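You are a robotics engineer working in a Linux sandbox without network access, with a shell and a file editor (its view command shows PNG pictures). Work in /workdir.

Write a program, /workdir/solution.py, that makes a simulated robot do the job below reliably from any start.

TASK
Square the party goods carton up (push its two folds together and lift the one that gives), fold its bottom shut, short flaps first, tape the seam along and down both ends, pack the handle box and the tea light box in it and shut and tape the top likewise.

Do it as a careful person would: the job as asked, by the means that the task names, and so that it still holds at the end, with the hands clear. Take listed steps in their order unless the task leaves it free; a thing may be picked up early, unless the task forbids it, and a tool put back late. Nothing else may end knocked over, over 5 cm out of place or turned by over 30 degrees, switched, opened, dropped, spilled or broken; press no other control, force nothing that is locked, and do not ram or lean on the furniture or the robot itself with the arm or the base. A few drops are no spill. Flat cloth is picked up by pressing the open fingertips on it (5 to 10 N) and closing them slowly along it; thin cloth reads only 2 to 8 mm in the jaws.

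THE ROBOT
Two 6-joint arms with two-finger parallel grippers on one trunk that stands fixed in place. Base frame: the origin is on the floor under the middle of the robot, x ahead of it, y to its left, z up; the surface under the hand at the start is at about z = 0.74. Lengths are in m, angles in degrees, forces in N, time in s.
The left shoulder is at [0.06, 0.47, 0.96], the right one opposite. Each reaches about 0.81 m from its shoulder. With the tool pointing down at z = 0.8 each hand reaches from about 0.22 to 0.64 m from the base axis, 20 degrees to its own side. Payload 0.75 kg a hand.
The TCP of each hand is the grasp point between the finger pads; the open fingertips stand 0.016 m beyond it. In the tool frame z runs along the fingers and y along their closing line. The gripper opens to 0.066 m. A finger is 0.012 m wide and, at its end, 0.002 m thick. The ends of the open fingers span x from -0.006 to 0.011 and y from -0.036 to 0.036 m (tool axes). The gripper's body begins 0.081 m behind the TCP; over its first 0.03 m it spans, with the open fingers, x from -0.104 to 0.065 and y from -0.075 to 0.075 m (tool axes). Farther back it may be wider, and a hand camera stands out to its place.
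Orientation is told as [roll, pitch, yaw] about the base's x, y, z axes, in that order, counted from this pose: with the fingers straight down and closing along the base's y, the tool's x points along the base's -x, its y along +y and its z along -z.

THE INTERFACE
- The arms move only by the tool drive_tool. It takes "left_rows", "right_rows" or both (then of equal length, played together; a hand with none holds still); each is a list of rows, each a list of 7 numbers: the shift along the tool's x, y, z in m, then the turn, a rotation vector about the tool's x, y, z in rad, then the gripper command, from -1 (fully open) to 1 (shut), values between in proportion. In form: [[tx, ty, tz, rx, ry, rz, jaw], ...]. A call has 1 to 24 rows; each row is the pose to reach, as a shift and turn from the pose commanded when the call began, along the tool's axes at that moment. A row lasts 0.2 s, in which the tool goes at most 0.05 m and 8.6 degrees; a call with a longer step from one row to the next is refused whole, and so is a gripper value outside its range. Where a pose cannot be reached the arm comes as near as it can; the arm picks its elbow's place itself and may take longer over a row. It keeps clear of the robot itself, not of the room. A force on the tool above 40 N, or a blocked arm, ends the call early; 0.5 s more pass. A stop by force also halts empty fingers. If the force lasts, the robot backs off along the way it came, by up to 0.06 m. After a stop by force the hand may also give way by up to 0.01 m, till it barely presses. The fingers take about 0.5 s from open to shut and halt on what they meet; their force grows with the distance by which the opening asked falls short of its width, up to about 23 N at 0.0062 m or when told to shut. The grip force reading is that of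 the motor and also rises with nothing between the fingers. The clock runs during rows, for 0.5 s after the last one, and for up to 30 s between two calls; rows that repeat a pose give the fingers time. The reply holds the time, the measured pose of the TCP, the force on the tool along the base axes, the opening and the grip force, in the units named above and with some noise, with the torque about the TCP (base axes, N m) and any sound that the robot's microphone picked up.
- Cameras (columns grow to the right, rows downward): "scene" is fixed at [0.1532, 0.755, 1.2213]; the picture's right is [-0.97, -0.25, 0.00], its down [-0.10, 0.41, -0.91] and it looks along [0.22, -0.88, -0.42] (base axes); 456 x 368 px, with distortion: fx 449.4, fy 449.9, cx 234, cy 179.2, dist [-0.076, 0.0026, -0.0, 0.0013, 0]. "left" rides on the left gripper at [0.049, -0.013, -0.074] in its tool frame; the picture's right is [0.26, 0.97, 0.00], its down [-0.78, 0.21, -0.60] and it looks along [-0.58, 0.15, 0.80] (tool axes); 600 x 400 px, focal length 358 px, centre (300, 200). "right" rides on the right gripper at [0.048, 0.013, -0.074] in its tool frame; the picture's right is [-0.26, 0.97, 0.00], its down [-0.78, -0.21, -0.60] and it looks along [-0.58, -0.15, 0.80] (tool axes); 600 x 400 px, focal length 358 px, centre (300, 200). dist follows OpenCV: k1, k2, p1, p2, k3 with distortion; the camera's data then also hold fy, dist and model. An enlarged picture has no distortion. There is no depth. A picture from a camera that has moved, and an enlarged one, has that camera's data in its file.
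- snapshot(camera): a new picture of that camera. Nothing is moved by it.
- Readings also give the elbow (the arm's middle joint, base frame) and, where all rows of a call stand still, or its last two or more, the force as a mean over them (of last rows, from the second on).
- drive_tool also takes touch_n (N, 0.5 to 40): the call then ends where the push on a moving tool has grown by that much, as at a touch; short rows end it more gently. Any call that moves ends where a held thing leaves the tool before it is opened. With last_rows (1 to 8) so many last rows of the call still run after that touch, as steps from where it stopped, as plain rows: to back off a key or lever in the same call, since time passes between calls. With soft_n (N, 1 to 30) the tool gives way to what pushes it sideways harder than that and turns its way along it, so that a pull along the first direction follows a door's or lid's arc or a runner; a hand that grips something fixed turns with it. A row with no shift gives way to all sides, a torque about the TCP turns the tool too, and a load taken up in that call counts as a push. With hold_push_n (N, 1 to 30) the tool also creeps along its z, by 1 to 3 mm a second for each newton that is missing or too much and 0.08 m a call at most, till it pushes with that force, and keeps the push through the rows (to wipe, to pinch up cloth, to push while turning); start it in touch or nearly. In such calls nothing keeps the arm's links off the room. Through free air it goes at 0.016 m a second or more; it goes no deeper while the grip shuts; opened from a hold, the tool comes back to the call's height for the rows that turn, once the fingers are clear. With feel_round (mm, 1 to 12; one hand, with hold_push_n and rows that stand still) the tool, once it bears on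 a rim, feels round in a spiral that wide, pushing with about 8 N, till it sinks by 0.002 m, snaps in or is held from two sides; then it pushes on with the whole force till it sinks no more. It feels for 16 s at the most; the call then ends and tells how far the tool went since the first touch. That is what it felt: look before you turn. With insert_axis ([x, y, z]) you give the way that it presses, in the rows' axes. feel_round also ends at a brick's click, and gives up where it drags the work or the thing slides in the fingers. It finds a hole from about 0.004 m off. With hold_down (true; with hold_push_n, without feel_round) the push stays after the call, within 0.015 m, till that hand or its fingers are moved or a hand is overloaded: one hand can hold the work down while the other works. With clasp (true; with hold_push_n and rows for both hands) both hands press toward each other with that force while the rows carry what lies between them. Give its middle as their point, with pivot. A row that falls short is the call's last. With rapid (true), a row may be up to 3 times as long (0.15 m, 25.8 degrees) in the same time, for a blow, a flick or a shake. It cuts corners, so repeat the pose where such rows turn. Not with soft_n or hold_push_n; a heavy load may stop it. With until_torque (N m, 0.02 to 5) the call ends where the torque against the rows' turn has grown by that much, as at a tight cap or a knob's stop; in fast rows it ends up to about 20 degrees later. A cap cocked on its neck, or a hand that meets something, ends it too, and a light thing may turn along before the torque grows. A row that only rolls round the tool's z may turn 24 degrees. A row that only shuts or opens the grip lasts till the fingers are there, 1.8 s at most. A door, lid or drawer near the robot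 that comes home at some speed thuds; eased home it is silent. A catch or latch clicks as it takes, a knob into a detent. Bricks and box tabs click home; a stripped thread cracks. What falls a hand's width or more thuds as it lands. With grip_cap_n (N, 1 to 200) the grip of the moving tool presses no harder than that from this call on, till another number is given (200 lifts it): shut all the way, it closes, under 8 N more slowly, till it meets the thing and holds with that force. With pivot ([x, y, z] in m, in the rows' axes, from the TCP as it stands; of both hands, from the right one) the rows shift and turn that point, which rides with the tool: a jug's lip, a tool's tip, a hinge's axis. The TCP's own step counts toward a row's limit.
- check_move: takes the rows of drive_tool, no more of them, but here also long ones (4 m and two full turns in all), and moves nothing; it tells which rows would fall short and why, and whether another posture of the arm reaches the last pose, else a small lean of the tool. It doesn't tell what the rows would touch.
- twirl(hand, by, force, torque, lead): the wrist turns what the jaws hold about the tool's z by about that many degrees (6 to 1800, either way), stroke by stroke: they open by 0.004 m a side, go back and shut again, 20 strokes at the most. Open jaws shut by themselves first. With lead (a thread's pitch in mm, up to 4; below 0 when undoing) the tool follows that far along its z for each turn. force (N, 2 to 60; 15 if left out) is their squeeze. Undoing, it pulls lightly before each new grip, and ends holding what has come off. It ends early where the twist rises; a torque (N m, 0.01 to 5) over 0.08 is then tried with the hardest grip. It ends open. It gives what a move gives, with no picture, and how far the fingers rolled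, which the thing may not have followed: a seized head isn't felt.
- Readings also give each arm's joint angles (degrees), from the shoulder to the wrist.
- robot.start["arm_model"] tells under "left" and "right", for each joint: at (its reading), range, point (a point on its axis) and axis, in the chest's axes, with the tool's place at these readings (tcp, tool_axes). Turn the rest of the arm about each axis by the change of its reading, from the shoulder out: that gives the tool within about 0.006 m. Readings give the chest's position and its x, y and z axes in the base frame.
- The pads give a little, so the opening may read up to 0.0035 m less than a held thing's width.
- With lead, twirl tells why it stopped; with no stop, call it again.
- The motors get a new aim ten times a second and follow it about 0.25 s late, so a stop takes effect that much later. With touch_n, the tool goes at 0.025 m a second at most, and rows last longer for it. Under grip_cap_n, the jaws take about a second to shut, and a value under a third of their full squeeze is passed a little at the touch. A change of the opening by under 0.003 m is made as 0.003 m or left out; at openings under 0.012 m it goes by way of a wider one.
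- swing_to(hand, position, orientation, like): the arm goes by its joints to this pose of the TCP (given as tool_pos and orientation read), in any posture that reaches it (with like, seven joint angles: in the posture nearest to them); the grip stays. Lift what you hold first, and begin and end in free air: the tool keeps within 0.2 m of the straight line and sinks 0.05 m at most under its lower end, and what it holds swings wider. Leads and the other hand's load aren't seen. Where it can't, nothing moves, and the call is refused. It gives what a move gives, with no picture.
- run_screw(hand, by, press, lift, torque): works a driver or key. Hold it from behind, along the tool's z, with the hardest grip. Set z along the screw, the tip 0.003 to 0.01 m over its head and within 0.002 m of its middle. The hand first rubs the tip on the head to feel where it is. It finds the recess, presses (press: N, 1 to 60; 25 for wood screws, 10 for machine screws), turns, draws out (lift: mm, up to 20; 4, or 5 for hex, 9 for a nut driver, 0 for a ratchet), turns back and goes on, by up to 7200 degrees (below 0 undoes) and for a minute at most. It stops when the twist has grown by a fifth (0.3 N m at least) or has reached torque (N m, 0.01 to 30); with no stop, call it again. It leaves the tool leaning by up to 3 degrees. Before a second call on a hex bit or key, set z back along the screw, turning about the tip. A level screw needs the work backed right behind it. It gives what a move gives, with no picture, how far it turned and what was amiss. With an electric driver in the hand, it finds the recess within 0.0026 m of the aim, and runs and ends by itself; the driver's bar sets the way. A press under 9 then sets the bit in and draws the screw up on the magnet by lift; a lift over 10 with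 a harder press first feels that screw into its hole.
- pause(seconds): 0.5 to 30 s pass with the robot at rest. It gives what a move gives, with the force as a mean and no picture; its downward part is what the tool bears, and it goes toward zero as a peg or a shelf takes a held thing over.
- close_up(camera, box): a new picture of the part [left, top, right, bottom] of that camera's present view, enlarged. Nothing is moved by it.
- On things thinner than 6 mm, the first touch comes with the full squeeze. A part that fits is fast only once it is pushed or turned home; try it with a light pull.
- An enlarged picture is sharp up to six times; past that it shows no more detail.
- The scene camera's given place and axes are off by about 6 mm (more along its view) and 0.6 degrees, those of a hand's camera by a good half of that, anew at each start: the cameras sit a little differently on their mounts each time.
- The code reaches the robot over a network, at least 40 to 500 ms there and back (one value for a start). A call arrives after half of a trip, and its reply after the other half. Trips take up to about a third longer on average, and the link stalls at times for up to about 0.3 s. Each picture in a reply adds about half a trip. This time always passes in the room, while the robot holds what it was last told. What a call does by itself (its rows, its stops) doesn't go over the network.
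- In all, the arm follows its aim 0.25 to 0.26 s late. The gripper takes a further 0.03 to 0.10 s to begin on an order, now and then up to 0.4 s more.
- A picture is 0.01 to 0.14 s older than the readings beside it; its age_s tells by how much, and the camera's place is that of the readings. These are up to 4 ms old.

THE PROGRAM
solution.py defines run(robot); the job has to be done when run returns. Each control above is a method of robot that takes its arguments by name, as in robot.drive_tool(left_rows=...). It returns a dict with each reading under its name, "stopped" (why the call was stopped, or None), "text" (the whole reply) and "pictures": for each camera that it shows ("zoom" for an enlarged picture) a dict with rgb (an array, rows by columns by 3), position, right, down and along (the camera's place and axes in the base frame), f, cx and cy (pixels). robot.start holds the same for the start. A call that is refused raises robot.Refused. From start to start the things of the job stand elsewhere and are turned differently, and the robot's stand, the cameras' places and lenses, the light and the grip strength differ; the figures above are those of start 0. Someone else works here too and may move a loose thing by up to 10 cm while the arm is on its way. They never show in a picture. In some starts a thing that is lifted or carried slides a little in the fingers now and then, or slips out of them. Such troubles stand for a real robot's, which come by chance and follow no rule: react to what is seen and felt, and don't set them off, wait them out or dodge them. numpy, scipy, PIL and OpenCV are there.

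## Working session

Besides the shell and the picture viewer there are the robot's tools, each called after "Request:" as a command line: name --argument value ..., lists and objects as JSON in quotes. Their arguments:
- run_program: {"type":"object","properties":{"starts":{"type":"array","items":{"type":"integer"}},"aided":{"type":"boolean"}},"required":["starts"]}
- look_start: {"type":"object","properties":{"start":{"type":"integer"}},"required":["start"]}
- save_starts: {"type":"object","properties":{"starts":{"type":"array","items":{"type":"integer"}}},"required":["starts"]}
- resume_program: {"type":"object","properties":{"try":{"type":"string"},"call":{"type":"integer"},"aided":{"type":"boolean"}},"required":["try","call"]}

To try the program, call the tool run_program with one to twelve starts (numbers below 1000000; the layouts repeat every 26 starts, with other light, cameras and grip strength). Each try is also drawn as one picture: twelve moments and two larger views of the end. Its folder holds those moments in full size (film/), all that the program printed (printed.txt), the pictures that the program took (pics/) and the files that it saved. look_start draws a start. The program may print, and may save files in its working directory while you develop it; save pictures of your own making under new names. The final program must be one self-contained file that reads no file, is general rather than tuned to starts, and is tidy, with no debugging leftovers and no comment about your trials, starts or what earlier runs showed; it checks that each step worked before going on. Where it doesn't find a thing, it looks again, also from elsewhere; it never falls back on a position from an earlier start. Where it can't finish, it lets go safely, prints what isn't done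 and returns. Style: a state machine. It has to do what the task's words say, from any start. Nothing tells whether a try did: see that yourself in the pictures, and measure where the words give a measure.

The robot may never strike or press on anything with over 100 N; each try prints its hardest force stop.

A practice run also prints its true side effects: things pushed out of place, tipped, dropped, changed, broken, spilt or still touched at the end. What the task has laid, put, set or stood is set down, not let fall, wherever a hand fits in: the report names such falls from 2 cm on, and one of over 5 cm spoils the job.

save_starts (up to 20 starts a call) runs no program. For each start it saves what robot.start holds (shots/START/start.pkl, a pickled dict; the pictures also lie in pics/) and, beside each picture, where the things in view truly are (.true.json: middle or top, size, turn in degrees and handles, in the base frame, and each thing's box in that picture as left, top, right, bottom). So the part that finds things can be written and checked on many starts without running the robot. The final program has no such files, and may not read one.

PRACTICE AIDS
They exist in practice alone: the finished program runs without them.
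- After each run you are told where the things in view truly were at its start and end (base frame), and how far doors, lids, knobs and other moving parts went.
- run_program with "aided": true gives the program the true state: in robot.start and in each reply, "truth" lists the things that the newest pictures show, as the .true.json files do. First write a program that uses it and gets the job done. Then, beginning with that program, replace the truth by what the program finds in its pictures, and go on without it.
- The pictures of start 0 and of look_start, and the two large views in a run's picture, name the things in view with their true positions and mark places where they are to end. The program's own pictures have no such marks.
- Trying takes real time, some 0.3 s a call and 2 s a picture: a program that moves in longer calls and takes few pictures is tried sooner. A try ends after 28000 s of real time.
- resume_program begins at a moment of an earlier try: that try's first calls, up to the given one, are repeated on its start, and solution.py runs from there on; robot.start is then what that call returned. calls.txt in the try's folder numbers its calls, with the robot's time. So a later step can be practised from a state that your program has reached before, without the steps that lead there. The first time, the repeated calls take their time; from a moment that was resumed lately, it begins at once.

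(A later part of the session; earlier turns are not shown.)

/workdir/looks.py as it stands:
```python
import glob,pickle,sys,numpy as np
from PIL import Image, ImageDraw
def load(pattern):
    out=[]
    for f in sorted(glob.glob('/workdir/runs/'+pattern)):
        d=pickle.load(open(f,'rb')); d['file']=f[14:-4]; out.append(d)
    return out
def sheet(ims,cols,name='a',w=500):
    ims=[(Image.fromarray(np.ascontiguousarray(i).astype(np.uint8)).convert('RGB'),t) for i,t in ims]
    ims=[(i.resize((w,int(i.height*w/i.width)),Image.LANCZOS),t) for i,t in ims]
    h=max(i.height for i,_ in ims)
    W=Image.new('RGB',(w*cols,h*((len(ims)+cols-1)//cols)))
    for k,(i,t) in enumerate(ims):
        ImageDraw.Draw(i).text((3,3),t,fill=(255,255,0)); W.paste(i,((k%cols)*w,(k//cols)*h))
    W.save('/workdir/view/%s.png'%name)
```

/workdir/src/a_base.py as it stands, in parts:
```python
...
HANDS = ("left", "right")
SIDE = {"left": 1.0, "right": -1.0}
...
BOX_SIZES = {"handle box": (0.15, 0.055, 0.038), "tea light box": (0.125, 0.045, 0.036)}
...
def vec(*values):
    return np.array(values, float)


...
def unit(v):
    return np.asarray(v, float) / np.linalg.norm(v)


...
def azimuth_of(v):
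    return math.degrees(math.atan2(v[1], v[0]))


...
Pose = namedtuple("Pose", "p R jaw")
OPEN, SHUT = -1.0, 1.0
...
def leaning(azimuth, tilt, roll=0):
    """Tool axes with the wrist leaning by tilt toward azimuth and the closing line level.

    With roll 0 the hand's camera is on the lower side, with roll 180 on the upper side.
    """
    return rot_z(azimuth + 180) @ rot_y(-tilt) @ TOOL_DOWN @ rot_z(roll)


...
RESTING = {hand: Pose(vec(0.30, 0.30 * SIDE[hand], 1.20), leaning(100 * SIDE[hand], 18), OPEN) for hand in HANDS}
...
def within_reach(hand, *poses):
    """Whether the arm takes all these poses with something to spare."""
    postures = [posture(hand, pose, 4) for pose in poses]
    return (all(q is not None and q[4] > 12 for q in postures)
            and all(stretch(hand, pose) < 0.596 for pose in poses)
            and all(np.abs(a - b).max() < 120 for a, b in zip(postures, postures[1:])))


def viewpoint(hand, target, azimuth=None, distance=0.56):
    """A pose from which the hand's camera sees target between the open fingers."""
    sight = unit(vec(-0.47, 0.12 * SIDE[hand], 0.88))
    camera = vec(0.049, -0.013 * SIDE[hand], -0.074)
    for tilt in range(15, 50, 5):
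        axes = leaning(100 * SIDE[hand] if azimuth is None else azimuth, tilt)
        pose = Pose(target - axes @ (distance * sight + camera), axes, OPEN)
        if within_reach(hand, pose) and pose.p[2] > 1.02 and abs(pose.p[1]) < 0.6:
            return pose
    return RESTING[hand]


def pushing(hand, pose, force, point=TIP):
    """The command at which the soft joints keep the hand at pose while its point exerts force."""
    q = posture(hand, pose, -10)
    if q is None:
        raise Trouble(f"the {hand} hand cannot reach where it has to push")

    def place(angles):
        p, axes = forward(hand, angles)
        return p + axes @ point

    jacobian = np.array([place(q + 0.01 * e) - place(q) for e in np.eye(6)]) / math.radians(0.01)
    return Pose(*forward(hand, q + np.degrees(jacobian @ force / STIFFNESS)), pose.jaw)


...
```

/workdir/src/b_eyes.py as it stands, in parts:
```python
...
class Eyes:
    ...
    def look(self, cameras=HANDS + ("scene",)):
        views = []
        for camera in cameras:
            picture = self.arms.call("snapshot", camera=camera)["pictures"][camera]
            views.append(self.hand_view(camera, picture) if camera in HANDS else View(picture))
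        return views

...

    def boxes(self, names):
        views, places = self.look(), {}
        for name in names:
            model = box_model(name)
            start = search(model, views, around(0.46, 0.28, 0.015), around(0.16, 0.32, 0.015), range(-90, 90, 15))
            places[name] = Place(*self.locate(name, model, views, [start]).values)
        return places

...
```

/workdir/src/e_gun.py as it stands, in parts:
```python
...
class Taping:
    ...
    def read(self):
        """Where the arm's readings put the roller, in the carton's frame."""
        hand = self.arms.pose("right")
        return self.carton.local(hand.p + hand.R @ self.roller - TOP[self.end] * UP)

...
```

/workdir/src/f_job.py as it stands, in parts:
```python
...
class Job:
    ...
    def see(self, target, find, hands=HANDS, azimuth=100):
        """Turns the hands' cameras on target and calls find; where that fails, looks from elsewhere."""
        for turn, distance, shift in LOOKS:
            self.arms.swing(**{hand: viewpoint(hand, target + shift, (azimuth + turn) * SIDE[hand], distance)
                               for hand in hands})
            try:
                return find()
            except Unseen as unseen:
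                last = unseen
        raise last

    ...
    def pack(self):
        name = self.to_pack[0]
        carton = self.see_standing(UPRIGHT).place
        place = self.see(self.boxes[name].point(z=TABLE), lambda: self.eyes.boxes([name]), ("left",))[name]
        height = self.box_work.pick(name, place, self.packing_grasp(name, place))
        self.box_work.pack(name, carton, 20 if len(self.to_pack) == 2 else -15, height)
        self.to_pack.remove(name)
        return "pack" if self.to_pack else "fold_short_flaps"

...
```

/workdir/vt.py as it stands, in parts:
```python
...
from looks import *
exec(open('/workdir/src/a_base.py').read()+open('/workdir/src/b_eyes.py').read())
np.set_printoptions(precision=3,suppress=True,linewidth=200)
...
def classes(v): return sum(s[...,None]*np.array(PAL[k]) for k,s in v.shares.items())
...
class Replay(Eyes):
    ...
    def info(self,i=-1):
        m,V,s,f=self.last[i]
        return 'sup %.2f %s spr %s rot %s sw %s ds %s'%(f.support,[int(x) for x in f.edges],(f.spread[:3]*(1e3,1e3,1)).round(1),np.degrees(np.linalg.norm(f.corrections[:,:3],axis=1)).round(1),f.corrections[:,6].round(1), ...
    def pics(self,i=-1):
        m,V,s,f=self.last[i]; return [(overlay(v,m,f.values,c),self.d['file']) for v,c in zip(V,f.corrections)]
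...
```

View /workdir/view/a.png

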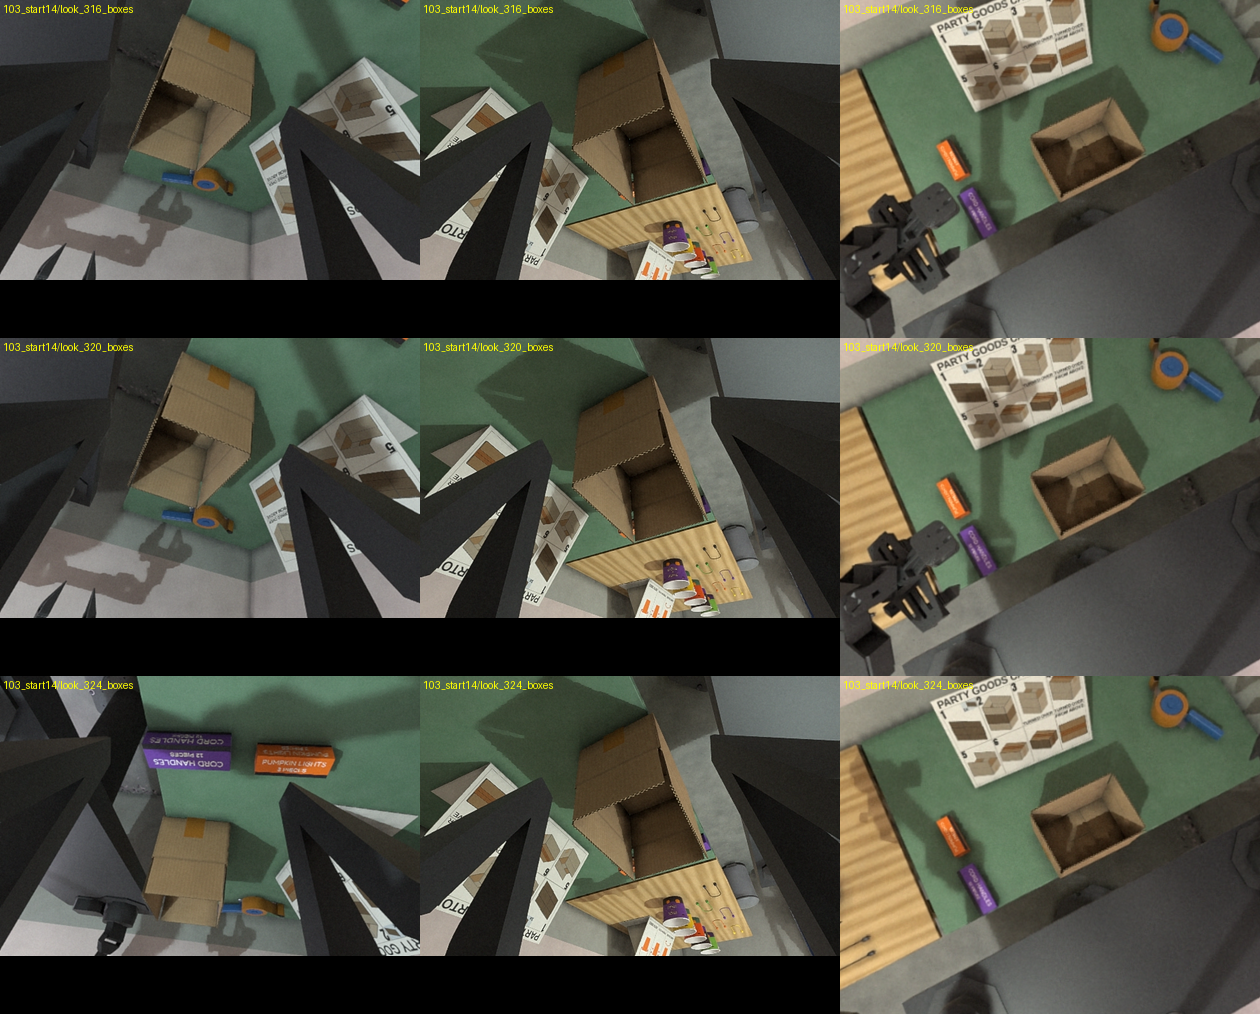

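```bash
cd /workdir; python3 - <<'E'
p='src/a_base.py'; s=open(p).read()
old=s[s.index("def viewpoint("):s.index("def pushing(")]
new='''def viewpoint(hand, target, azimuth, distance):
    """A pose from which the hand's camera sees target between the open fingers, as nearly as asked as may be."""
    sight = unit(vec(-0.47, 0.12 * SIDE[hand], 0.88))
    camera = vec(0.049, -0.013 * SIDE[hand], -0.074)
    for turn, nearer, tilt in itertools.product((0, -15, 15, -30, 30), (0, 0.05, 0.1),
                                                (15, 20, 25, 30, 35, 40, 45, 10, 5, 0)):
        axes = leaning((azimuth + turn) * SIDE[hand], tilt)
        pose = Pose(target - axes @ ((distance - nearer) * sight + camera), axes, OPEN)
        if pose.p[0] > 0.2 and abs(pose.p[1]) < 0.6 and pose.p[2] > 1.02 and within_reach(hand, pose):
            return pose
    return RESTING[hand]


'''
s=s.replace(old,new); open(p,'w').write(s)
p='src/f_job.py'; s=open(p).read()
s=s.replace("viewpoint(hand, target + shift, (azimuth + turn) * SIDE[hand], distance)\n                               for hand in hands})","viewpoint(hand, target + shift, azimuth + turn, distance) for hand in hands})")
s=s.replace('''lambda: self.eyes.boxes([name]), ("left",))[name]''','''lambda: self.eyes.boxes([name], ("left", "scene")), ("left",))[name]''')
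open(p,'w').write(s)
p='src/b_eyes.py'; s=open(p).read()
s=s.replace('''    def boxes(self, names):
        views, places = self.look(), {}''','''    def boxes(self, names, cameras=HANDS + ("scene",)):
        views, places = self.look(cameras), {}''')
open(p,'w').write(s)
E
cat > /tmp/chk.py <<'E'
exec(open('/workdir/src/a_base.py').read())
np.set_printoptions(precision=3,suppress=True)
LOOKS = ((0, 0.56, vec(0, 0, 0)), (25, 0.6, vec(-0.04, 0.05, 0)), (-25, 0.52, vec(0.04, -0.05, 0)))
for name,t,hands,az in [('box',vec(.365,.317,.74),['left'],100),('box',vec(.55,.317,.74),['left'],100),('box',vec(.34,.22,.74),['left'],100),('boxarea',vec(.45,.14,.74),HANDS,100),('blank',vec(.40,-.22,.74),HANDS,100),('gun',vec(.47,-.61,.74),['right'],-125),('gun',vec(.35,-.5,.74),['right'],-125),('gun',vec(.6,-.73,.74),['right'],-125),('work',vec(.39,-.045,.88),HANDS,100),('tap',vec(.37,-.12,.80),HANDS,100)]:
  for h in hands:
    print(name,t,h,end=' ')
    for turn,d,sh in LOOKS:
        p=viewpoint(h,t+sh,az+turn,d); print(p.p,'REST' if p is RESTING[h] else '%.0f/%.0f'%(azimuth_of(-p.R[:,2]),math.degrees(math.acos(-p.R[2,2]))),end=' ')
    print()
E
python3 /tmp/chk.py
cat > /tmp/v.py <<'E'
exec(open('/workdir/vt.py').read())
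ims=[]
for d in load('103_start14/look_324*boxes.pkl'):
    r=Replay(d)
    for n in BOX_SIZES:
        print(r.boxes([n],('left','scene')), r.info()); ims+=r.pics()
    ims+=[(classes(v),'') for v in r.V]
sheet(ims,3,w=420)
E
python3 /tmp/v.py
```

```text
box [0.365 0.317 0.74 ] left [0.263 0.585 1.113] 100/10 [0.204 0.545 1.148] -180/0 [0.432 0.556 1.058] 75/15 
box [0.55  0.317 0.74 ] left [0.448 0.585 1.113] 100/10 [0.286 0.584 1.144] 125/10 [0.541 0.553 1.058] 90/15 
box [0.34 0.22 0.74] left [0.233 0.519 1.087] 100/15 [0.215 0.57  1.144] 95/10 [0.407 0.459 1.058] 75/15 
boxarea [0.45 0.14 0.74] left [0.343 0.439 1.087] 100/15 [0.207 0.378 1.17 ] 125/5 [0.517 0.379 1.058] 75/15 
boxarea [0.45 0.14 0.74] right [ 0.343 -0.159  1.087] -100/15 [ 0.209 -0.006  1.105] -125/10 [ 0.517 -0.199  1.058] -75/15 
blank [ 0.4  -0.22  0.74] left [0.293 0.079 1.087] 100/15 [0.2   0.098 1.144] 110/10 [0.391 0.043 1.032] 90/20 
blank [ 0.4  -0.22  0.74] right [ 0.293 -0.519  1.087] -100/15 [ 0.216 -0.295  1.104] -180/0 [ 0.467 -0.559  1.058] -75/15 
gun [ 0.47 -0.61  0.74] right [ 0.334 -0.322  1.087] 125/15 [ 0.429 -0.214  1.116] 100/15 [ 0.287 -0.474  1.058] 150/15 
gun [ 0.35 -0.5   0.74] right [ 0.214 -0.212  1.087] 125/15 [ 0.321 -0.174  1.17 ] 100/5 [ 0.218 -0.394  1.103] 150/5 
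gun [ 0.6  -0.73  0.74] right [ 0.464 -0.442  1.087] 125/15 [ 0.554 -0.341  1.052] 100/20 [ 0.417 -0.594  1.058] 150/15 
work [ 0.39  -0.045  0.88 ] left [0.283 0.254 1.227] 100/15 [0.206 0.246 1.245] 110/10 [0.47  0.243 1.144] 75/25 
work [ 0.39  -0.045  0.88 ] right [ 0.283 -0.344  1.227] -100/15 [ 0.206 -0.236  1.245] -110/10 [ 0.464 -0.41   1.172] -75/20 
tap [ 0.37 -0.12  0.8 ] left [0.263 0.179 1.147] 100/15 [0.202 0.144 1.126] 110/10 [0.444 0.145 1.092] 75/20 
tap [ 0.37 -0.12  0.8 ] right [ 0.263 -0.419  1.147] -100/15 [ 0.209 -0.248  1.208] -180/0 [ 0.437 -0.459  1.118] -75/15 
{'handle box': Place(x=np.float64(0.37126271196569144), y=np.float64(0.3151257209959134), yaw=np.float64(3.634383589863729))} sup 0.76 [212, 190] spr [7.1 7.9 1. ] rot [3.4 0.2] sw [-0.5  0.4] ds [  1. -10.   4.]
{'tea light box': Place(x=np.float64(0.5509611433719531), y=np.float64(0.32527799669235385), yaw=np.float64(5.0400662685960675))} sup 0.93 [246, 258] spr [7.7 7.4 1. ] rot [4.2 0.1] sw [-1.4 -0.5] ds [1. 0. 5.]
```

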